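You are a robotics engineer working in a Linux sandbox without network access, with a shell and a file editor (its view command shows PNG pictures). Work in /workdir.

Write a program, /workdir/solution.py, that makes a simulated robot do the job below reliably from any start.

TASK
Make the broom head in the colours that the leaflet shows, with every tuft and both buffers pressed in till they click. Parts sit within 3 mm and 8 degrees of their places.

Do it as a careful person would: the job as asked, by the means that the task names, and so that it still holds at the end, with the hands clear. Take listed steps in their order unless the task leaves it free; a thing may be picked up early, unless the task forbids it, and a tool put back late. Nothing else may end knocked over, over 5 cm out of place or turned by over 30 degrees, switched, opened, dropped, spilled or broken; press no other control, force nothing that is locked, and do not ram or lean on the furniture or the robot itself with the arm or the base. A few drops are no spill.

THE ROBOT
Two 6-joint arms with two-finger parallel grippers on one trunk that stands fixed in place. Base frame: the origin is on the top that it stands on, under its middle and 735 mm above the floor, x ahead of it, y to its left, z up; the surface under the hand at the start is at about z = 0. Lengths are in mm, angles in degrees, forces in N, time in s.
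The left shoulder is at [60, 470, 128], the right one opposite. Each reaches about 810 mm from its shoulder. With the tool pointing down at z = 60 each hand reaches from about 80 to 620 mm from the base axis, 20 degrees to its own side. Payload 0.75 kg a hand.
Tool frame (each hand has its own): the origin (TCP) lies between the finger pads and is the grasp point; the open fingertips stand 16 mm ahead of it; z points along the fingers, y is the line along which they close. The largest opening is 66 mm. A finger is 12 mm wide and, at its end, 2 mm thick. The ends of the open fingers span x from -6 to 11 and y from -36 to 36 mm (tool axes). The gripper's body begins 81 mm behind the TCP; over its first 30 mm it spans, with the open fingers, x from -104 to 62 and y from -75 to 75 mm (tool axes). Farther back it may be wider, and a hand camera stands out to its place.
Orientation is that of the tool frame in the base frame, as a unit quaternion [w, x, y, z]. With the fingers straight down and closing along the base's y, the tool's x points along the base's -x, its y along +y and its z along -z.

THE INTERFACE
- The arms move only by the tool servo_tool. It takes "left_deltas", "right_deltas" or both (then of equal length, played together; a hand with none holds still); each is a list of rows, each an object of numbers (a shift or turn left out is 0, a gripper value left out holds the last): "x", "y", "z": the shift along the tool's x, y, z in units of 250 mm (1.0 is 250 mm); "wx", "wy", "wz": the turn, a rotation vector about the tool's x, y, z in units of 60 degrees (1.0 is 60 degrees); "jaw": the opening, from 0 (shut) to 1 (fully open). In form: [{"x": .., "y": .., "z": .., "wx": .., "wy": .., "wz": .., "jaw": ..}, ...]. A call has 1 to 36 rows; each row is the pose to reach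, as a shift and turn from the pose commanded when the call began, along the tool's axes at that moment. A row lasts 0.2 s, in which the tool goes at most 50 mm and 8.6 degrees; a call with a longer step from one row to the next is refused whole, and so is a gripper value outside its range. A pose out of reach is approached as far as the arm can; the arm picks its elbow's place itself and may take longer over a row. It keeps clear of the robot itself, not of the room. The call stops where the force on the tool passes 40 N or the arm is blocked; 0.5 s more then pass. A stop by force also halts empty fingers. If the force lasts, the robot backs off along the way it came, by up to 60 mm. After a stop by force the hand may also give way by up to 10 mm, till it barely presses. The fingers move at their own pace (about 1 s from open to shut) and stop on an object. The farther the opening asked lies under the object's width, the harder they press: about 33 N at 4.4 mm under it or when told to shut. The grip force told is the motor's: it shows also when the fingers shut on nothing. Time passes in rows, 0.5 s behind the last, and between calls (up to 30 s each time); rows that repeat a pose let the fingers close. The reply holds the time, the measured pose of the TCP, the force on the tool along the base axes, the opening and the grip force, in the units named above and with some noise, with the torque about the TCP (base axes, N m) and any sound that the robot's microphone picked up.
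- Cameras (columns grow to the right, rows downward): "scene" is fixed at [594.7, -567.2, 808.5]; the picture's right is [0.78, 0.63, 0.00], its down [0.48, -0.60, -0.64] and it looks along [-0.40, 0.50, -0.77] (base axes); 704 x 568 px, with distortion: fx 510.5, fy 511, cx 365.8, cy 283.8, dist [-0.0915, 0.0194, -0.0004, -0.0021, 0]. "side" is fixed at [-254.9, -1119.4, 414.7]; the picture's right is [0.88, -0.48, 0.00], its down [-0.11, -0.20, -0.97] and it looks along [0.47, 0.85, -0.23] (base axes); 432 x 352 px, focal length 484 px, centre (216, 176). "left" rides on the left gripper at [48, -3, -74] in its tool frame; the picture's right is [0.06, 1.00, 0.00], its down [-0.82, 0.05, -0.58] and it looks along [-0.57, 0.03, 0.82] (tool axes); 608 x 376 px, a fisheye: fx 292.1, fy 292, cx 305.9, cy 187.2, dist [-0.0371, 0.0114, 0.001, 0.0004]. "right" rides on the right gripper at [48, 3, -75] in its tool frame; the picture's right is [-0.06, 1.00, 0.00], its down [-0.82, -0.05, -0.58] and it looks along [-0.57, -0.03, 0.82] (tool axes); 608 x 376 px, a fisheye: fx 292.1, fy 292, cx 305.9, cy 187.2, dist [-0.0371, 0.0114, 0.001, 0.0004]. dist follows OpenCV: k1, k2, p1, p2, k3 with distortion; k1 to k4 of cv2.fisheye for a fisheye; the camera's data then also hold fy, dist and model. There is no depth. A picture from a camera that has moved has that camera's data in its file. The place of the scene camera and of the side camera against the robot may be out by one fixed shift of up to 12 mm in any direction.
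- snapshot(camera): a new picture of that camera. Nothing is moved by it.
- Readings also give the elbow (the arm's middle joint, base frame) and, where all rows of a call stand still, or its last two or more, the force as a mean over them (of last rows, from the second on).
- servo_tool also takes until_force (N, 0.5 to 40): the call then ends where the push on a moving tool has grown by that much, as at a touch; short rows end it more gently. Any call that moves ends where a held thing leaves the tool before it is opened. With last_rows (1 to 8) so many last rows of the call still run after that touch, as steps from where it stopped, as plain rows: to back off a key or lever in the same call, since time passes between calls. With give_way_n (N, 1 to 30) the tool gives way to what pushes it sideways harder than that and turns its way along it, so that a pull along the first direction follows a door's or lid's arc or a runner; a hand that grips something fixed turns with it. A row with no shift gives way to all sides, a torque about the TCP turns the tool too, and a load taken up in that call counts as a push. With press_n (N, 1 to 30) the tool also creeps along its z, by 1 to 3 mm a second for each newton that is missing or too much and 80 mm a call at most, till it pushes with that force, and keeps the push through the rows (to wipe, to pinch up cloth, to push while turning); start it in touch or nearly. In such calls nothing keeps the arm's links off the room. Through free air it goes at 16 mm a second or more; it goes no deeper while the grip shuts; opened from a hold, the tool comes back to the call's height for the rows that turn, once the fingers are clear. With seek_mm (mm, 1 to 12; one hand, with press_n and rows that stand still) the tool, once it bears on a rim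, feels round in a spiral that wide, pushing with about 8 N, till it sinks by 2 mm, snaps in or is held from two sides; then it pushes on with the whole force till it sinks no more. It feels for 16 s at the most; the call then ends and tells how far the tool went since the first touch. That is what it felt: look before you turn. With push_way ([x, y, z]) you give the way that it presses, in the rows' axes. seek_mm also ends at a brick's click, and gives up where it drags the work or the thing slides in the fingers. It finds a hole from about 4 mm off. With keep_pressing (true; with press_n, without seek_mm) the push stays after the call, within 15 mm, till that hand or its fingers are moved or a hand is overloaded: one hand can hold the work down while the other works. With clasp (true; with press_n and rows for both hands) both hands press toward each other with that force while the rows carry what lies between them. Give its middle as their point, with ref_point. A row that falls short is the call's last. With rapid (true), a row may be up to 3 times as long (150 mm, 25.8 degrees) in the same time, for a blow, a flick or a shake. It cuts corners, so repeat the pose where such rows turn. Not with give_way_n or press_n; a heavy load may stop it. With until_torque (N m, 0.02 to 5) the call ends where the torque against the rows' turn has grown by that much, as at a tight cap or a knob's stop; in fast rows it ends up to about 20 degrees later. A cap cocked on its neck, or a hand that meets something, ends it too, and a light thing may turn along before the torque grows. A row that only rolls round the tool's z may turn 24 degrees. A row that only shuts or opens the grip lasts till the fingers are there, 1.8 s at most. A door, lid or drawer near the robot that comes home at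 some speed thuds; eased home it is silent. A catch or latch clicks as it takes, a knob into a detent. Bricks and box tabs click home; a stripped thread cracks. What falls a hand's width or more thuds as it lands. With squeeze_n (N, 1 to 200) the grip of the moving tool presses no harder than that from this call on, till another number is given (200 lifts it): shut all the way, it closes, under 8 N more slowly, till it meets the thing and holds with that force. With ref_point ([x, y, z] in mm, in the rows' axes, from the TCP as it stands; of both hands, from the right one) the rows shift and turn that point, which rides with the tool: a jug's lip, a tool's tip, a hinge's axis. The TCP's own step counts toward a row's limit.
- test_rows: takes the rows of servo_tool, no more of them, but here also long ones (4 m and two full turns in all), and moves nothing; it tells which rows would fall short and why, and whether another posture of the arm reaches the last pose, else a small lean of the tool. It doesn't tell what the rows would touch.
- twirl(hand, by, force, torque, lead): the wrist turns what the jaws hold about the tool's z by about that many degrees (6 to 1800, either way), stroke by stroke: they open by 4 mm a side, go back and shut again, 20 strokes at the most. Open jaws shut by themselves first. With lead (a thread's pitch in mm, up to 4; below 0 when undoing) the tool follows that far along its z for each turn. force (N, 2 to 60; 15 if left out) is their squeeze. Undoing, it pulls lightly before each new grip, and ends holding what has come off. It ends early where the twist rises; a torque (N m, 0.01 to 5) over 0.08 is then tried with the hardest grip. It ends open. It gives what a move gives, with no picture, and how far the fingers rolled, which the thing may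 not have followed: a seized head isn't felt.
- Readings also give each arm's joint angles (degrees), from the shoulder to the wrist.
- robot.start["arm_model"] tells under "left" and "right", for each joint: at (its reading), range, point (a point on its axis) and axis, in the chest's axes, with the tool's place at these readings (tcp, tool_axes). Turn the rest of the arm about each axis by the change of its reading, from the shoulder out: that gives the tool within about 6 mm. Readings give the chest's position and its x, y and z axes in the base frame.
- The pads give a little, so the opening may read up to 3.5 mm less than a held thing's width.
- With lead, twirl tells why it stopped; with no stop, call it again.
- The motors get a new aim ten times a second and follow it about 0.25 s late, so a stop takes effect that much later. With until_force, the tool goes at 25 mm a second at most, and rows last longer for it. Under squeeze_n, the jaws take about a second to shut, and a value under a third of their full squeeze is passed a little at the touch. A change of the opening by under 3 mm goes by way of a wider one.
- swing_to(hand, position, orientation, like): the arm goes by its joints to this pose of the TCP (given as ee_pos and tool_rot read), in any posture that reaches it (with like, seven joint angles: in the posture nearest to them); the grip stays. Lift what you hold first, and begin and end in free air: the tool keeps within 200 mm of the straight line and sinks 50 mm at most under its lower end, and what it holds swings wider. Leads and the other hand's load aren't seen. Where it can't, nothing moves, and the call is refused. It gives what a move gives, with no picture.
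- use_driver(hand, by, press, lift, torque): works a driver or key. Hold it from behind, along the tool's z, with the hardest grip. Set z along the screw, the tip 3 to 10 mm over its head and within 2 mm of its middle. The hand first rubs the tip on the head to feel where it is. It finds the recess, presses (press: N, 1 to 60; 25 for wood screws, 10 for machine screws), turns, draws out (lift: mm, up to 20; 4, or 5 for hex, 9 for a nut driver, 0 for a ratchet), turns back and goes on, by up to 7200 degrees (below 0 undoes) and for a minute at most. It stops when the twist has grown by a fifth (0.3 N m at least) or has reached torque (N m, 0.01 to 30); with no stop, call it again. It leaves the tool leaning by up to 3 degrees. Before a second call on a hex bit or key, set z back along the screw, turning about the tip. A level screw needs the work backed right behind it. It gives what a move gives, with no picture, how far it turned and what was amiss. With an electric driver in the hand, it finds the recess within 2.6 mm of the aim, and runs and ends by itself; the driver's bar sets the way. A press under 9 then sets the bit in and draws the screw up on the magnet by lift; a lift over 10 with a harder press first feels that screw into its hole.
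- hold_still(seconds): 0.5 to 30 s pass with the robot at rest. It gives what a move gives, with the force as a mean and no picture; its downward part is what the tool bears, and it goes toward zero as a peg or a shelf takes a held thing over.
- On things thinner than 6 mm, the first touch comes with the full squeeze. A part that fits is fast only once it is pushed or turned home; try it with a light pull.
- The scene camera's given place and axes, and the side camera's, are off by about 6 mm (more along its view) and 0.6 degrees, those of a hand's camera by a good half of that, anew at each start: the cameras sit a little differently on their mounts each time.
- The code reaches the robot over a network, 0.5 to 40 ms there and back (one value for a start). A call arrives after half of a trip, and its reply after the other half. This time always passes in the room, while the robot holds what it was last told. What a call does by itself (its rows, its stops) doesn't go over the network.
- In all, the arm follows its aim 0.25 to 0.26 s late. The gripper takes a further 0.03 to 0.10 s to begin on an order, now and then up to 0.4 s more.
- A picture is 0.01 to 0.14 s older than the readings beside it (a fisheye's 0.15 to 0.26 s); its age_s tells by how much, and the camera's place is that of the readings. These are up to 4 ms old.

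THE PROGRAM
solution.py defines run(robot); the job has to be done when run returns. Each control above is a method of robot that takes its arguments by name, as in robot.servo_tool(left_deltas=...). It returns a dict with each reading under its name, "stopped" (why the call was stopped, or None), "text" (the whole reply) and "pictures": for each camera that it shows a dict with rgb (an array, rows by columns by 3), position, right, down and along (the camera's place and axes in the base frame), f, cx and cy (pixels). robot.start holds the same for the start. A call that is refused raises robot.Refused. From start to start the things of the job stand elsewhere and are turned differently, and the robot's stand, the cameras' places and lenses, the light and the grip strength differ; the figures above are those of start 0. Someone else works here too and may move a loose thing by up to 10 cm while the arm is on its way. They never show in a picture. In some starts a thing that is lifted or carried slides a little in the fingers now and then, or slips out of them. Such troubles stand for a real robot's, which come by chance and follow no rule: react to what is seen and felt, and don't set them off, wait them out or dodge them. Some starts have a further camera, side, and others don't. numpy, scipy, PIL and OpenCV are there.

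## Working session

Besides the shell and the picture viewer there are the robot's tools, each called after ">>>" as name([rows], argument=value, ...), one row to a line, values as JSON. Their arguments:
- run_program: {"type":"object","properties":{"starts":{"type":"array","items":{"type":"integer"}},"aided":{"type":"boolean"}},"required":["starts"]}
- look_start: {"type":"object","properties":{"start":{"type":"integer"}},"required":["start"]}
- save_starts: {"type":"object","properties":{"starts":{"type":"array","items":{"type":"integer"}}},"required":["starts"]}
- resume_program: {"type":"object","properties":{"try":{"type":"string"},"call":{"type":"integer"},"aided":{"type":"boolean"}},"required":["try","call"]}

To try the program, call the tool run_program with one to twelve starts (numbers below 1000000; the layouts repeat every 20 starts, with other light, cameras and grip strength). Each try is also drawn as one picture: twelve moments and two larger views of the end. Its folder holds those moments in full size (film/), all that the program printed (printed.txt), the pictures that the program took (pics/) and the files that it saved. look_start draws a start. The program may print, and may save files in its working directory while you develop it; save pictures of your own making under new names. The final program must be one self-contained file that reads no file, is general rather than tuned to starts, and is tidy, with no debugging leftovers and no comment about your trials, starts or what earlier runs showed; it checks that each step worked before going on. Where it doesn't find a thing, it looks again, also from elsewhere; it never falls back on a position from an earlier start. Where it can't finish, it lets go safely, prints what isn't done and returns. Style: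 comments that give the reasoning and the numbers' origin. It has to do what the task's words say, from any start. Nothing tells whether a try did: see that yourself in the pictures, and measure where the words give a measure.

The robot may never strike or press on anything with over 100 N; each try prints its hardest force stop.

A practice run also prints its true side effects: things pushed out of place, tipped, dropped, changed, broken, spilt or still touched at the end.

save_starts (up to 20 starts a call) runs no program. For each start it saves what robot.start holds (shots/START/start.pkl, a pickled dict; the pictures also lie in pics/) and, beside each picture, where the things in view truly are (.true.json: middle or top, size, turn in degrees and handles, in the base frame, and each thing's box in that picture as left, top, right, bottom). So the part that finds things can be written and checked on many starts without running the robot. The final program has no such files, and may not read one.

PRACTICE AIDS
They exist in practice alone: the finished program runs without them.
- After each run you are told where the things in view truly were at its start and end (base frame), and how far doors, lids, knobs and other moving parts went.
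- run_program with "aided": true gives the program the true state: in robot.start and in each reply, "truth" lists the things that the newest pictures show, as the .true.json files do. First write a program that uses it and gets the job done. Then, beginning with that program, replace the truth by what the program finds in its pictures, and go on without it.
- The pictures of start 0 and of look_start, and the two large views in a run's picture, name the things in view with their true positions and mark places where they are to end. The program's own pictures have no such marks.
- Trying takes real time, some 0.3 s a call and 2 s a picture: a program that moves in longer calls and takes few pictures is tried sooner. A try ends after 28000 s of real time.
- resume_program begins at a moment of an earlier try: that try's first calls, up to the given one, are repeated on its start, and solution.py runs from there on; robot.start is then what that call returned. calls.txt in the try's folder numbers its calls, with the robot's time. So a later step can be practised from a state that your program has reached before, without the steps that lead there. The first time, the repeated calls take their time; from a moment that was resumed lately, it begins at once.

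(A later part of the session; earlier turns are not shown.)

```bash
cd /workdir && cat src/a_head.py src/b_arm.py
```

```text
"""Assemble the broom head that the leaflet shows.

The hand cameras do all the seeing. The arms' errors are first fitted to the hole patterns of the stock
and the racks; then the leaflet is read and the parts are found. Each part is measured again before it
is gripped and once more in the hand, lowered by touch, and pressed till its click is heard. A part
that lies, or is out of one arm's reach, goes by way of a rack or the board. After any trouble the hand
is emptied and the bench is searched anew.

Lengths are in mm, angles in degrees and forces in N, in the base frame unless another is named.
"""

import copy
import math
from collections import namedtuple
from functools import cached_property, lru_cache
from operator import itemgetter

import cv2
import numpy as np
from scipy import ndimage
from scipy.optimize import least_squares
from scipy.spatial.transform import Rotation

first = itemgetter(0)       # candidates are tuples that begin with their cost or their match
UP = np.array([0.0, 0.0, 1.0])
DOWN = np.diag([-1.0, 1.0, -1.0])       # the tool pointing down, closing along the base's y

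# The work, in mm, as the hand cameras measure it.
KINDS = "cream", "golden", "dark", "buffer"
MAT_Z, RACK_Z, STEP_Z, STOCK_Z = 12.0, 24.0, 22.0, 36.0
HOLE_R, HOLE_DEPTH = 6.7, 14.0
STOCK_HOLES = np.array([(42.0 * row, 40.0 * col) for row in (0.5, -0.5) for col in range(-3, 4)])
PINS, PIN_TOP = np.array([(0.0, -163.0), (0.0, 163.0)]), 37.0
RACK_HOLES = np.array([(-30.0, 60.0 * k - 90) for k in range(4)] + [(30.0, 60.0 * k - 60) for k in range(3)])


class Trouble(Exception):
    """A step did not work."""


def unit(v):
    return np.asarray(v, float) / (np.linalg.norm(v) + 1e-12)


def turn(rotvec):
    """The matrix of a rotation vector in degrees."""
    return cv2.Rodrigues(np.radians(np.asarray(rotvec, float)))[0]


def rotvec(matrix):
    return Rotation.from_matrix(matrix).as_rotvec(degrees=True)


def rx(a):
    return turn([a, 0, 0])


def ry(a):
    return turn([0, a, 0])


def rz(a):
    return turn([0, 0, a])


def shortest_turn(a, b):
    """The matrix that turns one unit vector into another."""
    normal = np.cross(a, b)
    return turn(unit(normal) * math.degrees(math.atan2(np.linalg.norm(normal), a @ b)))


def heading(v):
    return math.degrees(math.atan2(v[1], v[0]))


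def attitude(yaw, lean=0.0):
    """The tool pointing down with its camera looking toward yaw, the fingers leaning that way by lean."""
    return rz(yaw) @ ry(-lean) @ DOWN


class Arm:
    """One arm: its kinematics, what its readings are off by, and moves that allow for its friction.

    Joint angles here are the six of a plain elbow arm with a ball wrist. A pose is a true one,
    that is, corrected by self.error, unless it is called read or commanded.
    """

    WRIST_TO_TOOL = np.array([[0, 0, 1.0], [0, 1, 0], [-1, 0, 0]])
    # A joint comes to rest this many degrees short of its command, whichever way it last went.
    FRICTION = np.array([0.28, 0.65, 0.5, 0.15, 0.15, 0.35])
    STIFFNESS = np.array([400, 230, 340, 60, 100, 30.0])        # N m per radian of lag, from force and lag
    # The ranges of robot.start["arm_model"] less a margin; elbow and wrist also keep 20 degrees from straight.
    MID_RANGE, HALF_RANGE = np.array([0, -80, 89, 0, 70.5, 0]), np.array([150, 66, 69, 160, 50.5, 165])

    def __init__(self, robot, name):
        self.robot, self.name = robot, name
        self.side = 1 if name == "left" else -1
        model = robot.start["arm_model"][name]
        points = np.array(model["point"])
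        self.shoulder = robot.start["chest position"] + points[1] @ np.array(robot.start["chest axes"])
        self.links = np.linalg.norm(np.diff([points[1], points[3], points[5], model["tcp"]], axis=0), axis=1)
        # Six joint zeros, the camera's shift and turn on its mount, two joints' flex, the shoulder's shift.
        self.error = np.zeros(17)
        self.board_colour = np.float32([150, 135, 105])     # as this arm's camera last saw it
        self.clicks = 0         # parts heard to snap in, less those heard to pop out again
        self.shut = False       # whether the fingers were last told to shut
        self.read(robot.start)
        self.command = self.read_pose

    def read(self, reply):
        w, x, y, z = reply[self.name + "_tool_rot"]
        self.read_pose = np.array(reply[self.name + "_ee_pos"]), Rotation.from_quat([x, y, z, w]).as_matrix()
        self.q = self.ik(*self.read_pose)
        self.gap = reply[self.name + "_finger_gap"]
        self.force = np.array(reply[self.name + "_contact_force"])
        heard = str(reply.get("heard"))
        self.clicks += ("snap" in heard) - ("pop" in heard)

    def chain(self, q):
        """Elbow, wrist, TCP and the tool's axes at these joint angles."""
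        upper = rz(q[0]) @ ry(q[1])
        fore = upper @ ry(q[2])
        hand = fore @ rx(q[3]) @ ry(q[4]) @ rx(q[5])
        elbow = self.shoulder + upper[:, 0] * self.links[0]
        wrist = elbow + fore[:, 0] * self.links[1]
        return elbow, wrist, wrist + hand[:, 0] * self.links[2], hand @ self.WRIST_TO_TOOL

    def fk(self, q):
        return self.chain(q)[2:]

    def ik(self, p, axes):
        """Elbow-up joint angles for a pose; beyond reach, those of the stretched arm."""
        a, b, c = self.links
        w = p - axes[:, 2] * c - self.shoulder
        r, d = math.hypot(w[0], w[1]), np.linalg.norm(w)
        upper = math.atan2(w[2], r) + math.acos(min(1.0, (d * d + a * a - b * b) / (2 * d * a)))
        fore = math.atan2(w[2] - a * math.sin(upper), r - a * math.cos(upper))
        m = (rz(heading(w)) @ ry(-math.degrees(fore))).T @ axes @ self.WRIST_TO_TOOL.T
        wrist = math.atan2(m[1, 0], -m[2, 0]), math.acos(np.clip(m[0, 0], -1, 1)), math.atan2(m[0, 1], m[0, 2])
        return np.r_[heading(w), np.degrees([-upper, upper - fore, *wrist])]

    def offsets(self, q, error):
        """True joint angles less read ones: fixed zeros, and flex that grows with the lever of the load."""
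        lever = math.cos(math.radians(q[1])), math.cos(math.radians(q[1] + q[2] + q[4]))
        return error[:6] + [0, error[12] * lever[0], 0, 0, error[13] * lever[1], 0]

    def true_pose(self, q, error):
        p, axes = self.fk(q + self.offsets(q, error))
        return p + error[14:], axes

    @property
    def pose(self):
        return self.true_pose(self.q, self.error)

    def where(self, point):
        """The place of a point that rides with the tool."""
        p, axes = self.pose
        return p + axes @ point

    def levers(self, q, point):
        """How far such a point goes for a degree of each joint, as columns."""
        places = [p + axes @ point for p, axes in map(self.fk, q + 0.01 * np.eye(7, 6))]
        return (np.array(places[:6]) - places[6]).T / 0.01

    @staticmethod
    def sag(q):
        """Command less angle in the middle of each joint's friction: the arm's weight draws it down."""
        return np.array([0, -0.4 - 1.2 * math.cos(math.radians(q[1])), -0.65, 0, 0, 0])

    def aim(self, p, axes):
        """The joint readings at which the tool truly has this pose."""
        q = self.ik(p - self.error[14:], axes)
        return q - self.offsets(q, self.error)

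    def strain(self, p, axes):
        """0 with all joints in mid-range, 1 or more with one some degrees from its limit or from straight."""
        return np.abs((self.aim(p, axes) - self.MID_RANGE) / self.HALF_RANGE).max()

    def within_reach(self, p, axes):
        """This pose, drawn toward the shoulder as far as the elbow needs to stay bent."""
        inward = unit((self.shoulder - p) * [1, 1, 0])
        for _ in range(60):
            if self.aim(p, axes)[2] >= self.MID_RANGE[2] - self.HALF_RANGE[2]:
                break
            p = p + 3 * inward
        return p, axes

    def call(self, control, **arguments):
        try:
            reply = control(**arguments)
        except self.robot.Refused as refusal:
            raise Trouble(f"the {self.name} arm's move was refused ({refusal})") from None
        self.read(reply)
        if reply["stopped"]:
            # The command is now where the arm was at the stop; since then it has sagged. See swing().
            self.command = self.fk(self.q + self.sag(self.q))
            raise Trouble(f"the {self.name} arm was {reply['stopped']}")

    def servo(self, poses, jaw=None):
        """Play commanded poses as rows, in as many calls as they need; jaw is the opening in mm."""
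        poses, self.shut = self.in_small_steps(poses), self.shut if jaw is None else jaw == 0
        while poses:
            p0, axes0 = self.command
            rows = []
            for p, axes in poses[:36]:
                spin = rotvec(axes0.T @ axes)
                if rows and np.linalg.norm(spin) > 160:     # a rotation vector wraps round at 180
                    break
                row = dict(zip(("x", "y", "z", "wx", "wy", "wz"), np.r_[axes0.T @ (p - p0) / 250, spin / 60].tolist()))
                if jaw is not None:
                    row["jaw"] = jaw / 66
                rows.append(row)
            self.call(self.robot.servo_tool, **{self.name + "_deltas": rows})
            self.command, poses = poses[len(rows) - 1], poses[len(rows):]

    def move(self, *waypoints, jaw=None, step=35.0):
        """Go in straight lines through true poses (p, axes), by about step mm a row."""
        path, q0, p0 = [], self.q, self.pose[0]
        for p, axes in waypoints:
            q1 = self.aim(p, axes)
            by = q1 - q0
            spin = abs(by[1] + by[2] + by[4]) + abs(by[3]) + abs(by[0] - by[5])     # pitch, bank and yaw
            n = max(1, math.ceil(max(np.linalg.norm(p - p0) / step, spin / 6.5)))
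            for t in np.arange(1, n + 1) / n:
                # Blending the joints turns the hand the way that its wrist can go.
                path.append(self.aim(p0 + t * (p - p0), self.true_pose(q0 + t * by, self.error)[1]))
            q0, p0 = q1, np.asarray(p, float)
        before, lead = self.q, self.ik(*self.command) - self.q - self.sag(self.q)
        poses = []
        for q in path:
            # Each joint's command leads by its friction; a joint that has hardly to move keeps its lead.
            share = np.minimum(1, np.abs(q - before) / 0.12)
            lead = np.clip(lead + share * (np.sign(q - before) * self.FRICTION - lead), -self.FRICTION, self.FRICTION)
            poses.append(self.fk(q + self.sag(q) + lead))
            before = q
        self.servo(poses + poses[-1:], jaw)

    def in_small_steps(self, poses):
        """Split steps that are longer than a row may be (50 mm, 8.6 degrees)."""
        out, (p0, axes0) = [], self.command
        for p, axes in poses:
            spin = rotvec(axes0.T @ axes)
            n = max(1, math.ceil(max(np.linalg.norm(p - p0) / 48, np.linalg.norm(spin) / 8.3)))
            out += [(p0 + (p - p0) * k / n, axes0 @ turn(spin * k / n)) for k in range(1, n + 1)]
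            p0, axes0 = p, axes
        return out

    def bends(self, q, point, shift):
        """The turns of the elbow and of the wrist's two bends that shift a point of the tool by so much."""
        return np.r_[0, 0, np.linalg.solve(self.levers(q, point)[:, 2:5], shift), 0]

    def hover(self, p, axes, point, height):
        """Come straight down to where lower() starts from, if it is to pass this pose after height mm."""
        q = self.aim(p, axes)
        start = self.true_pose(q + self.bends(q, point, height * UP), self.error)
        self.move(self.within_reach(np.r_[p[:2], max(self.pose[0][2], start[0][2])], axes), start, step=12)

    def lower(self, point, goal, free=0.0):
        """Take a point of the tool down to goal by steps, till it is there, sticks or clicks; gives the height left.

        Friction leaves the first two joints a slack of 5 to 12 mm at the tool, so they stay as they
        are. Each step is commanded from where the joints are, which bounds the push at a touch. Till
        free mm over the goal nothing can be touched, and what the steps miss by is learnt. A roll out
        and back, which swings the point by 1.4 mm at the most, halves the scatter of a step.
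        """
        trim, stalls, clicks = np.zeros(6), 0, self.clicks
        roll = np.r_[0, 0, 0, 0, 0, 80 / max(20, math.hypot(*point[:2]))]
        for _ in range(50):
            now = self.where(point)
            left = now[2] - goal[2]
            if left < 0.8 or stalls == 3 or self.clicks > clicks:
                break
            by = self.bends(self.q, point, np.r_[(goal - now)[:2], -min(left, 2.5) - 0.8 * stalls])
            moving = np.abs(by) > 0.07
            present_lead = self.ik(*self.command) - self.q
            lead = np.where(moving, self.sag(self.q) + np.sign(by) * self.FRICTION + trim, present_lead)
            aim = self.q + by
            self.servo([self.fk(aim + lead + roll), self.fk(aim + lead)])
            if left > free + 2.5:
                trim += 0.5 * moving * (aim - self.q)
            stalls = stalls + 1 if now[2] - self.where(point)[2] < 0.7 else 0
        return self.where(point)[2] - goal[2]

    def grip(self, opening):
        """Rows that repeat the pose give the fingers their time."""
        self.servo([self.command] * 3, opening)

    def push(self, point, force):
        """Stay here, and bear down with a point of the tool by so many N, as far as friction lets it be known.

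        A command that only lay deeper would also push sideways, as the joints give unequally.
        """
        torques = -force * np.degrees(self.levers(self.q, point)[2]) / 1000
        self.servo([self.fk(self.q + self.sag(self.q) + np.degrees(torques / self.STIFFNESS))] * 2)

    def swing(self, p, axes):
        """Go by the joints. As the pose is an absolute one, the command is known again afterwards."""
        q = self.aim(p, axes)
        p, axes = self.fk(q + self.sag(q))
        x, y, z, w = Rotation.from_matrix(axes).as_quat().tolist()
        # The robot counts seven joints, from the zeros and in the senses of robot.start["arm_model"].
        like = [-self.side * q[0], q[1] + 78.8, 0, q[2] + 11.2, -self.side * q[3], q[4], -self.side * q[5]]
        self.call(self.robot.swing_to, hand=self.name, position=p.tolist(), orientation=[w, x, y, z],
                  like=[float(angle) for angle in like])
        self.command = p, axes

    def look(self):
        """A picture is up to 0.26 s old, so the arm first stands still."""
        self.read(self.robot.hold_still(seconds=0.5))
        return View(self, self.robot.snapshot(camera=self.name)["pictures"][self.name])
```

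```bash
cd /workdir && cat src/g_job.py
```

```text
# Where the left hand goes to take pictures; the right one mirrors it. First, to find the stock: x, y, z.
FIRST_LOOKS = (215, 20, 215), (215, -40, 240), (250, 80, 240), (180, 20, 260), (290, 20, 260)
# Round the stock and over a rack, with all joints in play: x and y from the stock, z, yaw, lean.
CALIBRATION_LOOKS = ((0, 30, 150, -50, 0), (-20, 60, 150, -30, 20), (10, 60, 170, 50, -10),
                     (70, 200, 200, 0, 0), (100, 260, 170, -20, 10))
# Over half the bench, so that each spot and the leaflet are seen several times: x from the stock, y, z, yaw.
STATIONS = ((45, 40, 220, 0), (95, 100, 220, 0), (45, 160, 220, 0), (45, 220, 220, -45), (145, 220, 220, -45),
            (145, 220, 220, 0), (65, 230, 220, 0), (95, 280, 220, 45), (195, 280, 220, 45), (195, 280, 220, 90),
            (45, 340, 220, 0), (45, 460, 220, 0), (145, 400, 270, -90), (245, 400, 270, -90))


class Job:
    def __init__(self, robot):
        self.arms = [Arm(robot, "left"), Arm(robot, "right")]
        self.calibration = Calibration(self.arms)
        self.bench = self.planner = None
        self.seats, self.placed, self.loose = [], [], []
        self.silent = []        # seats whose part is in and was pressed, but gave no click
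        self.busy = None        # the arm that is over the work
        self.held = None        # what it holds, in its tool's frame
        self.views = []         # pictures of the loose parts as they are now

    # Moving about

    @staticmethod
    def parked(arm):
        return np.array([300, 450 * arm.side, 280.0]), attitude(0)

    def use(self, arm):
        """Only one arm is over the work at a time."""
        if self.busy not in (None, arm):
            self.travel(self.busy, *self.parked(self.busy))
        self.busy = arm

    def travel(self, arm, p, axes, jaw=None):
        """Rise, cross above the tufts and come down to a pose. Long ways and turns keep well short of the leaflet."""
        self.use(arm)
        height = CARRY if self.held and self.held.is_tuft else OVER
        way = [(np.r_[at[:2], max(at[2], height)], turned) for at, turned in (arm.pose, (p, axes))]
        # The leaflet's foot is at least 250 mm beyond the stock, and the hand's body stands out by 104.
        short = self.calibration.stock.place[0] + 140 if self.calibration.stock else np.inf
        if max(at[0] for at, _ in way) > short and not alike(*way, 100, 20):
            way[1:1] = [(np.r_[min(at[0], short), at[1:]], turned) for at, turned in way]
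        arm.move(*[arm.within_reach(*pose) for pose in way + [(p, axes)]], jaw=jaw)

    @staticmethod
    def rise(arm, z=OVER):
        p, axes = arm.pose
        arm.move(arm.within_reach(np.r_[p[:2], max(p[2], z)], axes), step=25)

    # Looking

    def calibrate(self, arm):
        """Find the stock, then see it and a rack from several sides."""
        for x, y, z in FIRST_LOOKS:
            self.travel(arm, np.array([x, arm.side * y, z], float), attitude(0))
            if self.calibration.add(arm.look()):
                break
        else:
            raise Trouble("the stock is not to be seen")
        x0, y0 = self.calibration.stock.place[:2]
        for x, y, z, yaw, lean in CALIBRATION_LOOKS:
            arm.move((np.array([x0 + x, y0 + arm.side * y, z]), attitude(arm.side * yaw, lean)))
            self.views.append(arm.look())
            self.calibration.add(self.views[-1])

    def survey(self, arm, nth=0):
        """Pictures of an arm's half of the bench; each further round is taken from other places."""
        shift, spin = ((0, 0, 0), 0) if nth % 2 == 0 else ((-30, 35, -30), -20)
        views = []
        for station in STATIONS:
            p = (np.add(station[:3], shift) + [self.calibration.stock.place[0], 0, 0]) * [1, arm.side, 1]
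            pose = p, attitude(arm.side * (station[3] + spin), -20)
            arm.move(pose) if views else self.travel(arm, *pose, jaw=66)
            views.append(arm.look())
        return views

    def get_to_know_the_bench(self):
        for arm in self.arms:
            arm.swing(*self.parked(arm))
        for arm in self.arms:
            self.calibrate(arm)
            for view in self.survey(arm):
                self.views.append(view)
                self.calibration.add(view, refit=False)
            self.calibration.fit()
        self.bench = Bench(self.calibration.stock, self.arms)
        self.planner = Planner(self.bench, self.arms)
        for view in self.views:
            view.place(view.arm.error)
            self.bench.interpret(view)
        for nth in range(1, 4):
            self.bench.find_sheet(self.views)
            kinds = self.bench.read_leaflet(self.views)
            if kinds:
                break
            self.views += [self.bench.interpret(view) for arm in self.arms for view in self.survey(arm, nth)]
        else:
            raise Trouble("the leaflet could not be read")
        self.seats = [Part(kind, seat) for kind, seat in zip(kinds, self.bench.seats)]
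        self.seats += [Part("buffer", self.bench.stock.at([*pin, STEP_Z - STOCK_Z])) for pin in PINS]
        self.take_stock(0.55)

    def empty_seats(self, kind):
        return [seat for seat in self.seats if seat.kind == kind and seat not in self.placed]

    def missing(self):
        known = [part.kind for part in self.loose]
        return {kind: max(0, len(self.empty_seats(kind)) - known.count(kind)) for kind in KINDS}

    def others(self, part=None):
        return [other for other in self.placed + self.loose if other is not part]

    def take_stock(self, least):
        """Forget the loose parts that the pictures no longer show in their places, and search them for the missing."""
        def still_there(part):
            views = [view for view in views_of(self.views, part, 5) if np.linalg.norm(view.eye - part.foot) < 380]
            bench = self.bench.among(self.others(part))
            return len(views) < 3 or (fit_upright(views, part) if part.upright else fit_free(views, part, bench)) > 0.6

        self.loose = list(filter(still_there, self.loose))
        if any(self.missing().values()):
            self.loose += Search(self.views, self.bench, self.others()).parts(self.missing(), least)

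    def search(self, nth):
        """Look for what is missing: on the side of the arm that last worked, then on the other.

        Clutter matches a part by up to 0.7, so a poor match is believed only when there is nowhere else to look.
        """
        self.views = self.views[-len(STATIONS):]
        for arm, least in zip(sorted(self.arms, key=lambda arm: arm is not self.busy), (0.75, 0.55)):
            self.views += [self.bench.interpret(view) for view in self.survey(arm, nth)]
            self.take_stock(least)
            if not any(self.missing().values()):
                return

    def inspect(self, arm, part, axes):
        """Measure a part again from just above, as it may have rolled or been moved."""
        # The fingers hide nothing that lies 14 degrees from their direction, seen from the camera.
        sight, camera = axes @ ry(-14)[:, 2], axes @ [48, 0, -74]
        p = part.middle - camera + sight * (max(OVER - part.middle[2], 75) + camera[2]) / sight[2]
        level, tilted, self.views = copy.copy(part), copy.copy(part), []

        def look(aside):
            self.travel(arm, p + aside * axes[:, 1] * [1, 1, 0], axes, jaw=letting_go(part) + 8)
            self.views.append(self.bench.interpret(arm.look()))

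        quality, found = 0, level
        if part.is_tuft and part.upright:
            look(0)
            quality = fit_upright(self.views, level, 12)
        if quality < 0.7:
            look(-30)       # only two views tell how a part is tilted
            look(30)
            bench = self.bench.among(self.others(part))
            views = [without(view, bench.parts) for view in self.views]
            upright = [fit for fit in fit_seated(views, bench, part.kind) if math.dist(fit[1].middle, part.middle) < 60]
            if part.upright:
                upright.append((fit_upright(self.views, level, 12), level))
            fits = [(quality + 0.1, fit) for quality, fit in upright]       # the likelier poses
            fits += [(fit_free(views, tilted, bench), tilted), *fit_lying(views, bench, part.kind, part.middle)]
            quality, found = max(fits, key=first)
        if quality < 0.6:
            self.loose.remove(part)
            raise Trouble(f"the {part.kind} part is no longer where it was")
        seen = colours(self.views[-1], found.at(np.linspace(0.4, 0.95, 7) * found.length))
        part.foot, part.axis, self.views = found.foot, found.axis, []
        likest = max(KINDS[:3], key=seen.get)
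        if part.is_tuft and seen[likest] > seen[part.kind] + 0.5:
            taken_for, part.kind = part.kind, likest
            raise Trouble(f"the tuft that was taken for {taken_for} is {likest}")

    def look_over(self):
        """See from above that every seat still has its part, and count those that do not as empty."""
        views = []
        for arm in sorted(self.arms, key=lambda arm: arm is not self.busy):
            for y in (35, 125):
                self.travel(arm, self.bench.stock.at([-15, arm.side * y, 150]), attitude(0, -10), jaw=66)
                views.append(self.bench.interpret(arm.look()))
        for seat in self.seats:
            top = seat.at(seat.length) + ring(12) * 0.7 * seat.radius(seat.length)
            near = sorted(views, key=lambda view: math.dist(view.eye[:2], seat.foot[:2]))[:2]
            if max(colours(view, top)[seat.kind] for view in near) < 0.25:
                self.placed.remove(seat)

    # Handling

    def pick(self, move):
        _, part, arm, grasp, (p, axes), place = move
        self.travel(arm, np.r_[p[:2], max(OVER, p[2] + 40)], axes, jaw=grasp.opening)
        self.loose.remove(part)
        self.planner.shunned.append(move.pose)
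        # A makeshift grasp has little to spare, so it is come to by small steps from over all that is near.
        tops = [other.at([0, other.length])[:, 2].max() for other in [part] + self.others() if other.distance(p) < 35]
        height = 10 if place else np.clip(max(tops) + 32 - p[2], 10, 70)
        arm.hover(p, axes, TCP, height)
        if arm.lower(TCP, p, height - 10) > 3:
            raise Trouble(f"something is in the fingers' way to the {part.kind} part")
        taken, clicks = part.into(*arm.pose), arm.clicks
        arm.grip(0)
        if arm.clicks > clicks:
            raise Trouble(f"the {part.kind} part was in a seat, and has clicked home between the fingers")
        if not -7 < arm.gap - grasp.width < 4:      # the pads give, so the opening reads too small
            raise Trouble(f"the fingers did not close on the {part.kind} part")
        self.planner.shunned.pop()
        self.held = Part(part.kind, taken.foot * [1, 0, 1], unit(taken.axis * [1, 0, 1]))       # the pads centre it
        if not part.upright:
            out = self.planner.way_out(part, move.pose, grasp.width, self.others())
            arm.move(arm.within_reach(p + out, axes), step=10)

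    def see_held(self, arm):
        """Measure how the part sits in the hand; it may have slid."""
        view = self.bench.interpret(arm.look())
        for spread in (1, 2.5) if arm.gap > 5 else ():
            part = self.held.out_of(*view.tool)
            if fit_held(view, part, spread) > 0.6:
                self.held = part.into(*view.tool)
                return view
        raise Trouble(f"the {self.held.kind} part is not properly in the hand")

    def drift(self, view, place):
        """How far from their reckoned places this view shows the holes around place."""
        rims = self.bench.seats * [1, 1, 0] + self.bench.height(self.bench.seats)[:, None] * UP
        pixels = find_holes(view)
        shifts = [seen - rim for rim in rims if math.dist(rim[:2], place.foot[:2]) < 65
                  for seen in view.on_plane(pixels, rim[2]) if math.dist(seen, rim) < 6]
        return np.median(shifts, axis=0) if shifts else np.zeros(3)

    def bring_over(self, arm, place):
        """Carry the held part over place. Gives the tool's attitude there, and where the last view shows place."""
        # A tuft is first seen higher up: one that has swung in the fingers must not go down between the others.
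        for height in (CARRY, OVER) if place.is_tuft else (OVER,):
            cost, pose = self.planner.pose_to_leave(arm, self.held, place, self.others())
            if cost == np.inf:
                raise Trouble(f"no room for the hand with the {place.kind} part")
            self.travel(arm, np.r_[pose[0][:2], height], pose[1])
            view = self.see_held(arm)
        return pose[1], place.foot + self.drift(view, place)

    def put(self, arm, place):
        """Bring the held part into a hole or onto a pin. In a seat it has to click; a rack only has to take it."""
        is_seat, clicks = place in self.seats, arm.clicks
        depth = (self.bench.height(place.foot) if place.is_tuft else PIN_TOP) - place.foot[2]
        # After a second miss the aim goes round a circle, as a part finds its way from 1.5 mm off.
        for aside in [0 * UP] * 2 + list(2.2 * ring(6)):
            axes, goal = self.bring_over(arm, place)
            goal, foot = goal + aside, self.held.foot
            half_in = Part(place.kind, goal + depth / 2 * UP, place.axis)
            arm.hover(*aligned(self.held, half_in, axes), foot, depth / 2 + 14)
            left = arm.lower(foot, goal, depth + 1)
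            if is_seat and left < depth - 4:
                self.press(arm, foot, goal, clicks)
                left = arm.where(foot)[2] - goal[2] if place.is_tuft else 0
            if left < 6 or arm.clicks > clicks:
                break
            arm.push(foot, 0)       # it stands on the rim, where it would topple
            self.rise(arm)
        else:
            raise Trouble(f"the {place.kind} part would not go in")
        # From here on it is never pulled: the stock is light, and would come out of its cradle.
        self.let_go(arm)
        if is_seat and arm.clicks > clicks:
            self.placed.append(place)
        else:
            self.loose.append(copy.copy(place))

    def lay(self, arm, place, doubt=0):
        """Leave the held part at a place on the board. It is lowered by touch, from doubt mm higher than usual."""
        _, pose = self.planner.pose_to_leave(arm, self.held, place, self.others())
        if not pose:
            raise Trouble(f"no room to lay the {place.kind} part down")
        self.travel(arm, np.r_[pose[0][:2], OVER], pose[1])
        arm.hover(*pose, self.held.foot, 14 + doubt)
        arm.lower(self.held.foot, place.foot, 6 + doubt)
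        self.let_go(arm)
        self.loose.append(copy.copy(place))

    def lay_anywhere(self, arm):
        """A part that is held anyhow may have swung, and hang lower than is thought."""
        self.lay(arm, self.planner.open_stand(arm, self.held, self.others()), 40)

    @staticmethod
    def press(arm, point, goal, clicks):
        """Press harder and harder till one more click is heard, which takes 3 to 20 N; tells whether it came."""
        for force in (6, 10, 15, 20, 25):
            if arm.clicks == clicks and arm.where(point)[2] > goal[2] - 6:      # any deeper, there is nothing to press
                arm.push(point, force)
        return arm.clicks > clicks

    def let_go(self, arm):
        """The joints' load comes off first, or the hand would jump; 2 N remain so as not to pull."""
        arm.push(self.held.foot, 2)
        arm.grip(letting_go(self.held))
        self.held = None
        self.rise(arm)

    def poke(self, arm, part, seat, axes):
        """Press a part that is in its seat home with the shut fingertips."""
        top, clicks = seat.at(seat.length), arm.clicks
        p = top - axes @ FINGERTIPS
        self.travel(arm, np.r_[p[:2], OVER + 10], axes, jaw=0)
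        arm.hover(p, axes, FINGERTIPS, 24)
        arm.lower(FINGERTIPS, top, 16)
        clicked = self.press(arm, FINGERTIPS, top, clicks)
        left = arm.where(FINGERTIPS)[2] - top[2]
        arm.push(FINGERTIPS, 0)
        self.rise(arm)
        if not clicked and abs(left) > 5:
            raise Trouble(f"the {part.kind} part could not be pressed home")
        self.loose.remove(part)
        self.placed.append(seat)
        if not clicked:
            self.silent.append(seat)

    def recover(self):
        """After a trouble: get the hand up and empty."""
        arm = self.busy
        if arm.gap < 5:
            self.held = None
        elif arm.shut and not self.held:
            arm.grip(min(arm.gap + 6, 66))
        self.rise(arm, CARRY)
        arm.swing(*arm.within_reach(*arm.pose))     # after a stop, the command is known only roughly
        if self.held:
            self.lay_anywhere(arm)

    # The job

    def moves(self, kind):
        """Moves that bring a part of this kind nearer to a seat, the most wanted first; None for an impossible one."""
        plan, seats = self.planner, self.empty_seats(kind)
        # The outermost part goes first, which leaves the ones that both arms reach for the last seats.
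        parts = [part for part in self.loose if part.kind == kind]
        parts.sort(key=lambda part: -abs(self.bench.stock.local(part.foot)[1]))
        # What is in its seat has only to be pressed. On a tuft's top the hand is above all its neighbours.
        for part in parts:
            for seat in filter(part.sits_in, seats):
                move = plan.next_move(seat, [seat], [] if seat.is_tuft else self.others(part))
                yield move and move._replace(part=part)
        # What has fallen on the stock is taken off before more tufts wall it in.
        for part in self.loose:
            if any(part.distance(seat.at([10, 45, 80])).min() < 25 for seat in self.seats):
                yield plan.move_aside(part, self.others(part))
        # A part's tilt in the hand is known well enough for a seat only if it stood upright before.
        for relays in range(4):
            yield from (plan.next_move(part, seats, self.others(part), relays)
                        for part in parts if relays or part.upright)
        # No usual grasp has room: try a fair makeshift one, then clear the neighbours away, then any grasp at all.
        yield from (plan.makeshift(part, self.others(part), self.arms, 12) for part in parts)
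        for other in self.loose:
            if any(other is not part and math.dist(other.middle, part.middle) < 90 for part in parts):
                yield plan.move_aside(other, self.others(other))
        yield from (plan.makeshift(part, self.others(part), self.arms) for part in parts)

    def step(self, move):
        """Carry out a move, unless the part turns out to lie so that it has to be planned anew."""
        _, part, arm, grasp, (_, axes), place = move
        self.inspect(arm, part, axes)
        if any(map(part.sits_in, self.empty_seats(part.kind))):     # it may have clicked already, so it is not pulled
            if place in self.seats and part.sits_in(place):
                self.poke(arm, part, place, axes)
        elif not place:
            if move := self.planner.makeshift(part, self.others(part), [arm]):
                self.pick(move)
                self.lay_anywhere(arm)
        elif part.upright or place not in self.seats:
            _, pose = self.planner.pose_to_take(arm, grasp, part, self.others(part))
            if pose:
                self.pick(move._replace(pose=pose))
                leave = self.put if place in self.seats or self.planner.is_hole(place) else self.lay
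                leave(arm, place)

    def work(self):
        """The leaflet's order is that of KINDS. Each of the 16 parts takes one to four moves."""
        troubles, upset = [], False     # how many parts were set at each trouble; whether the last is still to mend
        for _ in range(120):
            try:
                if upset:
                    self.recover()
                    self.search(len(troubles) - 1)
                    upset = False
                if len(self.placed) == len(self.seats):
                    self.look_over()
                kinds = [kind for kind in KINDS if self.empty_seats(kind)]
                if not kinds:
                    return
                move = next(filter(None, self.moves(kinds[0])), None)
                if not move:
                    raise Trouble(f"no {kinds[0]} part is found that can be brought to a seat")
                self.step(move)
            except Trouble as trouble:
                troubles.append(len(self.placed))
                if troubles.count(len(self.placed)) == 10:
                    raise
                print(f"Trying again: {trouble}")
                upset = True
        raise Trouble("too many moves led nowhere")

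    def report(self):
        if not self.seats:
            print("Not done: no part was set.")
        for kind in KINDS:
            if self.empty_seats(kind):
                print(f"Not done: {len(self.empty_seats(kind))} {kind} part(s) are not set.")
        for seat in self.silent:
            print(f"Not sure: the {seat.kind} part at {seat.foot[:2].round()} was pressed, but gave no click.")
        if self.seats and len(self.placed) == len(self.seats) and not self.silent:
            print("Done: all tufts and both buffers clicked home.")


def run(robot):
    job = Job(robot)
    try:
        job.get_to_know_the_bench()
        job.work()
    except Exception as trouble:        # whatever it is, the hand still has to be emptied and taken away
        print(f"Stopped: {trouble}")
    try:
        if job.busy:
            job.recover()
        job.use(None)
    except Trouble as trouble:
        print(f"The hand is not clear: {trouble}")
    job.report()
```

```bash
cd /workdir && cat src/c_view.py src/d_fit.py
```

```text
class View:
    """A picture of a hand's fisheye camera, with the camera's true pose."""

    DEPTH_STEP = 3.0        # mm; a byte then reaches across the bench

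    def __init__(self, arm, picture):
        self.arm, self.q, self.gap = arm, arm.q, arm.gap
        self.rgb = picture["rgb"]
        self.focal = np.array([picture["f"], picture["fy"]])
        self.middle = np.array([picture["cx"], picture["cy"]])
        self.dist = np.r_[picture["dist"][::-1], 1.0]
        p, axes = arm.read_pose
        given = np.array([picture["right"], picture["down"], picture["along"]]).T
        self.mount = axes.T @ (picture["position"] - p), axes.T @ Rotation.from_matrix(given).as_matrix()
        self.named = []                     # (plate, which of its holes, their pixels)
        self.board_colour = self.evidence = None        # see Bench.interpret
        self.place(arm.error)

    def place(self, error):
        self.tool = p, axes = self.arm.true_pose(self.q, error)
        self.eye = p + axes @ (self.mount[0] + error[6:9])
        self.axes = axes @ turn(error[9:12]) @ self.mount[1]

    @cached_property
    def clear(self):
        """How far each pixel sees, in steps of DEPTH_STEP: 0 on the fingers and outside the lens's circle."""
        mask = np.zeros(self.rgb.shape[:2], np.uint8)
        cv2.circle(mask, self.middle.astype(int), int(1.04 * self.focal[0]), 255, -1)
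        tip, root = (16, (-1, 10), (0, 2)), (-62, (-22, 33), (0, 36))       # of a finger: z, then spans in x and y
        corners = np.array([(x, y + self.gap / 2, z) for z, xs, ys in (tip, root) for x in xs for y in ys])
        share = np.linspace(0, 1, 6)[:, None, None, None]
        edges = (share * corners[:, None] + (1 - share) * corners).reshape(-1, 3)
        for side in (1, -1):
            pixels = self.project(self.tool[0] + (edges * [1, side, 1]) @ self.tool[1].T)
            cv2.fillConvexPoly(mask, cv2.convexHull(pixels.astype(np.int32)), 0)
        return cv2.erode(mask, np.ones((7, 7)))

    def shows(self, points, pixels=None):
        """Whether nothing known hides these points; pixels, if given, are where to look at their depths."""
        reach = self.at(self.clear, self.project(points) if pixels is None else pixels)
        return reach * self.DEPTH_STEP > np.linalg.norm(points - self.eye, axis=-1)

    def project(self, points):
        x = (np.asarray(points, float) - self.eye) @ self.axes
        r = np.hypot(x[..., 0], x[..., 1]) + 1e-9
        angle = np.minimum(np.arctan2(r, x[..., 2]), 1.6)
        return self.middle + self.focal * x[..., :2] * (angle * np.polyval(self.dist, angle ** 2) / r)[..., None]

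    def rays(self, pixels):
        x = (np.asarray(pixels, float) - self.middle) / self.focal
        bent = np.linalg.norm(x, axis=-1, keepdims=True) + 1e-9
        angle = bent
        for _ in range(6):
            angle = bent / np.polyval(self.dist, angle ** 2)
        return np.concatenate([x * np.sin(angle) / bent, np.cos(angle)], axis=-1) @ self.axes.T

    def on_plane(self, pixels, z):
        rays = self.rays(pixels)
        return self.eye + rays * (z - self.eye[2]) / rays[..., 2:]

    @lru_cache(16)
    def tones(self, blur):
        """The logs of brightness and (weighted up) of two hues."""
        r, g, b = np.log(smooth(self.rgb, blur) + 15).transpose(2, 0, 1)
        return np.dstack([(r + g + b) / 3, 1.5 * (b - r), 1.5 * (g - r)])

    def sample(self, image, points):
        return self.at(image, self.project(points))

    @staticmethod
    def at(image, pixels):
        """The image at pixels of any shape; 0 outside it."""
        flat = pixels.reshape(-1, 2).astype(np.float32)
        padded = np.concatenate([flat, np.zeros((-len(flat) % 512, 2), np.float32)]).reshape(-1, 512, 2)
        out = cv2.remap(image, padded, None, cv2.INTER_LINEAR).reshape((-1,) + image.shape[2:])
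        return out[:len(flat)].reshape(pixels.shape[:-1] + image.shape[2:]).astype(np.float32)


def smooth(image, blur):
    return cv2.GaussianBlur(image.astype(np.float32), (0, 0), blur)


def level_grid(xs, ys, z):
    x, y = np.meshgrid(xs, ys, indexing="ij")
    return np.stack([x, y, np.full(x.shape, float(z))], axis=-1)


def ring(n):
    angles = np.arange(n) * 2 * np.pi / n
    return np.c_[np.cos(angles), np.sin(angles), np.zeros(n)]


def fit_rim(view, image, centre, radius, span=3.0):
    """Fit a level circle that is dark inside. Gives its centre, its radius and the share of its rim seen."""
    spokes, radii = ring(32), np.arange(radius - span, radius + span + 0.01, 0.2)
    basis, centre = np.c_[spokes[:, :2], np.ones(32)], np.array(centre, float)
    for _ in range(3):
        profiles = view.sample(image, centre + spokes[:, None] * radii[:, None])
        found = radii[ndimage.gaussian_filter1d(profiles, 1.5, axis=1, order=1).argmax(axis=1)]
        weight = np.ones(32)
        for _ in range(5):
            fit = np.linalg.lstsq(basis * weight[:, None], found * weight, rcond=None)[0]
            weight = 1 / np.hypot(1, (found - basis @ fit) / 0.4)
        centre[:2] += fit[:2]
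    return centre, fit[2], np.mean(np.abs(found - basis @ fit) < 0.6)


def find_holes(view, z=30.0):
    """Pixels of the middles of all holes in full view: dark discs of a hole's size in a lighter surface.

    They are sought in a plan of the bench, a pixel to the mm, at a height between the stock's and the racks'.
    """
    red = smooth(view.rgb[..., 0], 0.6)       # both woods are lightest in red
    grid = level_grid(np.arange(120.0, 500), np.arange(-500.0, 500), z)
    flat = np.log(view.sample(red, grid) + 8)
    r = np.hypot(*np.mgrid[-12:13, -12:13])
    inside = cv2.filter2D(flat, -1, ((r < 5) / np.sum(r < 5)).astype(np.float32))
    around = cv2.erode(smooth(flat, 1), ((r > 9.5) & (r < 11)).astype(np.uint8))
    score = around - inside
    pixels = []
    for i, j in np.argwhere((score == ndimage.maximum_filter(score, 15)) & (score > 0.2)):
        centre, radius, seen = fit_rim(view, red, grid[i, j], HOLE_R)
        if seen > 0.8 and abs(radius - HOLE_R) < 1.4:
            pixels.append(view.project(centre))
    return np.array(pixels).reshape(-1, 2)


class Plate:
    """The stock or a rack: a level pattern of holes at (x, y, z, yaw)."""

    def __init__(self, pattern, place):
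        self.pattern, self.place = pattern, np.array(place, float)

    def at(self, local):
        """Base frame of points given in the plate's own frame."""
        return self.place[:3] + np.asarray(local, float) @ rz(self.place[3]).T

    def local(self, points):
        return (points - self.place[:3]) @ rz(self.place[3])

    @property
    def holes(self):
        return self.at(np.c_[self.pattern, np.zeros(len(self.pattern))])


def match_pattern(points, pattern, yaws, near=None, within=0.0):
    """The (x, y, yaw) that lays most of the pattern on the points, and the pairs (point, hole) that it makes."""
    best = 0.0, None, None
    for yaw in yaws:
        turned = pattern @ rz(yaw)[:2, :2].T
        shifts = (points[:, None] - turned).reshape(-1, 2)
        if near is not None:
            shifts = shifts[np.linalg.norm(shifts - near, axis=1) < within]
        if len(shifts):
            apart = np.linalg.norm(points[None, :, None] - turned - shifts[:, None, None], axis=3)
            scores = np.exp(-(apart.min(axis=1) / 7) ** 2).sum(axis=1)
            k = scores.argmax()
            if scores[k] > best[0]:
                best = scores[k], (*shifts[k], yaw), apart[k]
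    if best[1] is None:
        return None, np.zeros((0, 2), int)
    return best[1], np.argwhere((best[2] < 11) & (best[2] == best[2].min(axis=0)))


class Calibration:
    """Fits the arms' errors and the plates' places to all the holes that the hand cameras have seen.

    The readings are some degrees off, but nearly all of that is a fixed zero in each joint and the
    camera's seat on its mount, and pictures of the known hole patterns from several sides fix those.
    """

    # What each term of Arm.error is expected to be, after the robot's description.
    SPREAD = np.array([2.0] * 6 + [3.0] * 3 + [0.35] * 3 + [0.3, 0.3] + [2.0, 3.0, 4.0])
    SHARP = 0.4     # pixels to which the middle of a hole is found

    def __init__(self, arms):
        self.arms, self.views, self.stock, self.racks = arms, [], None, []

    @property
    def plates(self):
        return [self.stock] + self.racks

    def add(self, view, refit=True):
        """Name the holes in a view and use them. Gives the number of the stock's holes among them.

        An arm's first view may be 60 mm and 10 degrees out; later ones are within half a hole's pitch.
        """
        left = find_holes(view)
        known = any(v.arm is view.arm for v in self.views)
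        if self.stock is None:
            place, pairs = match_pattern(view.on_plane(left, STOCK_Z)[:, :2], STOCK_HOLES, range(-30, 31, 2))
            if len(set(pairs[:, 1] % 7)) < 7 or len(pairs) < 11:    # short of that, it might be a column off
                return 0
            self.stock = Plate(STOCK_HOLES, (*place[:2], STOCK_Z, place[2]))
        for plate in self.plates:
            points = view.on_plane(left, plate.place[2])[:, :2]
            yaws = plate.place[3] + (np.arange(-4, 5, 2) if known else np.arange(-10, 11, 2))
            _, pairs = match_pattern(points, plate.pattern, yaws, plate.place[:2], 18 if known else 60)
            if not known and plate is self.stock and (len(set(pairs[:, 1] % 7)) < 7 or len(pairs) < 11):
                return 0
            if len(pairs) >= 2 and (known or plate is self.stock):
                view.named.append((plate, pairs[:, 1], left[pairs[:, 0]]))
                left = np.delete(left, pairs[:, 0], axis=0)
        if known and len(self.racks) < 2:
            points = view.on_plane(left, RACK_Z)[:, :2]
            place, pairs = match_pattern(points, RACK_HOLES, self.stock.place[3] + np.arange(-4, 5, 2))
            if len(pairs) >= 6 and all(np.linalg.norm(r.place[:2] - place[:2]) > 150 for r in self.plates):
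                self.racks.append(Plate(RACK_HOLES, (*place[:2], RACK_Z, place[2])))
                view.named.append((self.racks[-1], pairs[:, 1], left[pairs[:, 0]]))
        if view.named:
            self.views.append(view)
            if refit:
                self.fit()
        return sum(len(which) for plate, which, _ in view.named if plate is self.stock)

    def fit(self):
        def misfit(values):
            for arm, error in zip(self.arms, values[:34].reshape(2, -1)):
                arm.error = error
            for plate, place in zip(self.plates, values[34:].reshape(-1, 3)):
                plate.place[[0, 1, 3]] = place      # heights are reckoned from the plates
            holes = {plate: plate.holes for plate in self.plates}
            out = []
            for view in self.views:
                view.place(view.arm.error)
                seen = view.project(np.concatenate([holes[plate][which] for plate, which, _ in view.named]))
                miss = (seen - np.concatenate([pixels for _, _, pixels in view.named])).ravel() / self.SHARP
                out.append(miss / (1 + miss ** 2) ** 0.3)       # a wrongly named hole counts for little
            out += [arm.error / self.SPREAD for arm in self.arms]
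            return np.concatenate(out)

        start = np.concatenate([arm.error for arm in self.arms] + [plate.place[[0, 1, 3]] for plate in self.plates])
        misfit(least_squares(misfit, start, x_scale="jac", max_nfev=15, ftol=1e-4).x)


# A tuft from the tip of its peg up: peg, metal ferrule, cone of bristles. A buffer is a disc with a bore.
PEG_R, PEG_LENGTH, FERRULE_R, FERRULE_TO, HEAD_R, HEAD_TO, TUFT_LENGTH = 5.7, 13.5, 7.8, 22.0, 12.3, 78.0, 80.0
TAPER = (HEAD_R - FERRULE_R) / (HEAD_TO - FERRULE_TO)
BUFFER_R, BUFFER_HEIGHT, BORE_R = 17.15, 16.0, 4.1
STRETCH = np.linspace(-1, 1, 5)         # an outline is made of stretches of five points


def ramp(x, zero, one):
    return np.clip((x - zero) / (one - zero), 0, 1)


def cone_radius(h):
    return FERRULE_R + TAPER * (h - FERRULE_TO)


SECTIONS = np.array([(2, PEG_R), (PEG_LENGTH, FERRULE_R)]       # (height, radius) along a tuft
                    + [(h, cone_radius(h)) for h in np.linspace(FERRULE_TO, HEAD_TO, 7)])


def outline_table(rims, flanks):
    """Stretches of a round part's outline as rows of (h, r, angle, side, then what they count for).

    Angles go round the axis from the side that faces the eye. The last five numbers: weight as a
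    colour edge seen end-on and from the side, the same as a silhouette, and the side that metal is on.
    """
    rows = [(h, r, a + 0.33 * STRETCH, 0, *use) for h, r, angles, use in rims for a in angles]
    rows += [(h, r, 0, side, *use) for h, r, use in flanks for side in (-1, 1)]
    return np.array([np.broadcast_arrays(*row, STRETCH)[:-1] for row in rows]).transpose(1, 0, 2)


NEAR, FAR, ROUND = (-0.8, 0, 0.8), (2.2, 3.14, 4.08), np.arange(8) * np.pi / 4
TUFT_OUTLINE = outline_table(
    [(0, PEG_R, NEAR, (0, 0.4, 0, 0, 0)),
     (PEG_LENGTH, FERRULE_R, NEAR, (0, 2, 0, 0, 1)), (FERRULE_TO, FERRULE_R, NEAR, (0, 2, 0, 0, -1)),
     (HEAD_TO, HEAD_R, NEAR, (0.7, 0.5, 1, 0, 0)), (HEAD_TO + 1, HEAD_R, FAR, (0.7, 0.7, 1, 1, 0))],
    [(6 + 4 * STRETCH, PEG_R, (0, 0.4, 0, 0, 0))]
    + [(h + 5 * STRETCH, cone_radius(h + 5 * STRETCH), (0, 1, 0, 1, 0)) for h in (29, 42, 55, 68)])
BUFFER_OUTLINE = outline_table(
    [(BUFFER_HEIGHT, BORE_R, ROUND, (1, 1, 0, 0, 0)), (BUFFER_HEIGHT, BUFFER_R, FAR, (1, 1, 1, 1, 0)),
     (0, BUFFER_R, NEAR, (1, 1, 1, 1, 0))],
    [(8 + 7 * STRETCH, BUFFER_R, (0, 1, 0, 1, 0))])


class Part:
    """A tuft or a buffer: the middle of its underside (foot) and the way its axis points from there."""

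    def __init__(self, kind, foot, axis=UP):
        self.kind, self.foot, self.axis = kind, np.array(foot, float), np.array(axis, float)
        self.is_tuft = kind != "buffer"
        self.length = TUFT_LENGTH if self.is_tuft else BUFFER_HEIGHT

    @property
    def upright(self):
        return self.axis[2] > 0.97      # 14 degrees, as far as a rack's hole lets a tuft lean

    @property
    def middle(self):
        return self.at(self.length / 2)

    def at(self, h):
        return self.foot + np.multiply.outer(h, self.axis)

    def radius(self, h):
        return cone_radius(np.clip(h, FERRULE_TO, TUFT_LENGTH)) if self.is_tuft else BUFFER_R

    def sits_in(self, seat):
        """A buffer may hang askew on its pin; a tuft that is deep in a hole cannot lean, whatever it seems to do."""
        straight = self.upright or not self.is_tuft or self.foot[2] < seat.foot[2] + HOLE_DEPTH / 2
        return self.kind == seat.kind and straight and math.dist(self.foot[:2], seat.foot[:2]) < 5

    def out_of(self, p, axes):
        """From the frame of a tool with this pose into the base frame."""
        return Part(self.kind, p + axes @ self.foot, axes @ self.axis)

    def into(self, p, axes):
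        return Part(self.kind, (self.foot - p) @ axes, self.axis @ axes)

    def distance(self, points):
        """From points to the part's surface; below 0 inside."""
        h = (points - self.foot) @ self.axis
        across = np.linalg.norm(points - self.at(h), axis=-1) - self.radius(h)
        along = np.abs(h - self.length / 2) - self.length / 2
        return np.hypot(np.maximum(across, 0), np.maximum(along, 0)) + np.minimum(np.maximum(across, along), 0)


def outline_match(view, kind, feet, axes, blur, held=False):
    """For each of many poses of a part: how much of its outline the view bears out, and of how much.

    An outline counts where colour changes across it in one sense all along a stretch, where the
    part's own kind ends at it, and where the ferrule makes it bluer on one side (lighter or darker).
    """
    h, r, angle, side, *use = BUFFER_OUTLINE if kind == "buffer" else TUFT_OUTLINE
    edge_end_on, edge_side, shape_end_on, shape_side, metal = (x[:, 0] for x in use)
    up = np.sum((view.eye - feet) * axes, axis=1, keepdims=True)
    front = view.eye - feet - up * axes
    away = np.linalg.norm(front, axis=1, keepdims=True) + 1e-9
    front /= away
    # A cone's flanks are seen where the line of sight grazes it; from near its axis its head hides them.
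    reach = BUFFER_R + 0 * up if kind == "buffer" else cone_radius(up)
    angle = (angle + side * np.arccos(np.clip(reach / away, -1, 1))[..., None])[..., None]
    sideways = ramp(away / np.maximum(up, 1e-9), 0.17, 0.32)
    feet, axes, front = (x[:, None, None] for x in (feet, axes, front))
    centres = feet + h[..., None] * axes
    pixels = view.project(centres + r[..., None] * (np.cos(angle) * front + np.sin(angle) * np.cross(axes, front)))
    normal = np.gradient(pixels, axis=2)[..., ::-1] * [1, -1]
    normal /= np.linalg.norm(normal, axis=-1, keepdims=True) + 1e-9
    tones = view.tones(blur)
    change = (view.at(tones, pixels + normal) - view.at(tones, pixels - normal)).mean(axis=2) * blur / 2
    bluer = change @ [0, 1, 0.3]
    metallic = metal * bluer * (1 + 0.5 * np.abs(change[..., 0]) / (np.abs(bluer) + 0.015))
    step = np.where(metal, metallic, np.linalg.norm(change, axis=-1))
    edge = step / (np.abs(step) + 0.12)     # one strong edge must not outweigh the rest
    # The silhouette is tested 2 mm to either side of the outline.
    middle = feet + axes * (BUFFER_HEIGHT / 2 if kind == "buffer" else 55)
    outward = np.sign(np.sum((pixels - view.project(middle)) * normal, axis=-1, keepdims=True)) * normal
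    outward *= 2 * blur * view.focal[0] / np.linalg.norm(centres - view.eye, axis=-1, keepdims=True)
    own = view.evidence[KINDS.index(kind)]
    shape = (view.at(own, pixels - outward) - view.at(own, pixels + outward)).mean(axis=2) / 255
    seen = 1.0 if held else view.shows(centres, pixels).all(axis=2)
    edge_weight = seen * (edge_end_on + sideways * (edge_side - edge_end_on))
    shape_weight = seen * (shape_end_on + sideways * (shape_side - shape_end_on)) * 0.6
    return np.sum(edge * edge_weight + shape * shape_weight, axis=1), np.sum(edge_weight + shape_weight, axis=1)


def match(views, kind, feet, axes, blur, held=False):
    """For each pose, how well the views bear out its outline: about 1 for a true one, little where little is seen."""
    feet, axes = np.broadcast_arrays(np.atleast_2d(feet), np.atleast_2d(axes))
    found, sought = np.sum([outline_match(view, kind, feet, axes, blur, held) for view in views], axis=0)
    return found / (sought + 4) / (0.36 if kind == "cream" else 0.55)     # cream has faint edges on the board


def climb(score, start, steps, rounds):
    """Pattern search with a score that takes many rows at once: the best arguments near start."""
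    best, steps = np.array(start, float), np.array(steps, float)
    one = np.concatenate([np.eye(len(best)), -np.eye(len(best))])
    moves = np.unique(np.concatenate([one, (one[:, None] + one).reshape(-1, len(best))]), axis=0)
    moves = moves[np.argsort(np.abs(moves).sum(axis=1))]        # a tie goes to standing still
    for _ in range(rounds):
        for _ in range(8):
            k = score(best + moves * steps).argmax()
            if k == 0:
                break
            best = best + moves[k] * steps
        steps /= 2
    return best


def square(reach, step):
    """Level shifts on a grid."""
    return level_grid(*[np.arange(-reach, reach + 0.01, step)] * 2, 0).reshape(-1, 3)


def fit_upright(views, part, reach=6.0):
    """Slide an upright part to where it matches best, and give that match."""
    feet = part.foot + square(reach, 1.5)
    foot = feet[match(views, part.kind, feet, UP, 1.4).argmax()]
    xy = climb(lambda v: match(views, part.kind, np.c_[v, np.full(len(v), foot[2])], UP, 0.8), foot[:2], [0.6] * 2, 3)
    part.foot, part.axis = np.r_[xy, foot[2]], UP
    return match(views, part.kind, part.foot, UP, 0.8)[0]


def bend(part, across, v):
    """Poses near the part's: rows of v move its two ends along two ways across it, and all of it lengthwise."""
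    low, high = (16, HEAD_TO) if part.is_tuft else (-24, BUFFER_HEIGHT)
    top = part.at(high) + v[:, :2] @ across
    axes = top - part.at(low) - v[:, 2:4] @ across
    axes /= np.linalg.norm(axes, axis=1, keepdims=True)
    return top - (high - v[:, 4:]) * axes, axes


def fit_free(views, part, bench):
    """Move and turn a part that lies or leans to where it matches best and is borne, and give that match."""
    side = unit(np.cross(part.axis, [0.01, 0, 1]))
    across = np.array([side, np.cross(side, part.axis)])

    def score(v, blur):
        poses = bend(part, across, v)
        return match(views, part.kind, *poses, blur) - bench.unrest(part.kind, *poses)

    v = np.zeros(5)
    for blur, step, rounds in ((2.0, 2.5, 1), (1.4, 1.2, 1), (0.8, 0.6, 2)):
        v = climb(lambda v: score(v, blur), v, [step] * 5, rounds)
    quality, (feet, axes) = score(v[None], 0.8)[0], bend(part, across, v[None])
    part.foot, part.axis = feet[0] + np.clip(-bench.clearances(part.kind, feet, axes).min(), 0, 3) * UP, axes[0]
    return quality


def fit_held(view, part, spread=1.0):
    """Move a part that is about there in the hand to where the view shows it, and give the match.

    One view tells little about depth. So the part is taken to sit within the usual mm of where it was
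    gripped, and only a much better match may put it far from there, as after a slide or a knock.
    """
    closing = view.tool[1][:, 1]
    across = np.array([np.cross(closing, part.axis), closing])
    usual = np.array([1, 1.2, 2, 3, 3] if part.is_tuft else [2.5, 1.2, 2.5, 1.2, 2])
    possible = spread * np.array([10, 2.5, 18, 8, 8] if part.is_tuft else [10, 2.5, 12, 3, 6])

    def score(v, blur):
        unusual = np.log1p((v / usual) ** 2).sum(axis=1)
        return match([view], part.kind, *bend(part, across, v), blur, held=True) - 0.04 * unusual

    v = np.zeros(5)
    for moved in ([0, 2], [0, 4], [2, 3], [0, 4]):      # two numbers at a time, over all that is possible
        trials = np.tile(v, (169, 1))
        trials[:, moved] += square(1, 1 / 6)[:, :2] * possible[moved]
        v = trials[score(trials, 2.0).argmax()]
    for blur, step, rounds in ((1.6, 1.0, 1), (1.0, 0.5, 3)):
        v = climb(lambda v: score(v, blur), v, [step] * 5, rounds)
    (part.foot,), (part.axis,) = bend(part, across, v[None])
    return match([view], part.kind, part.foot, part.axis, 1.0, held=True)[0]
```

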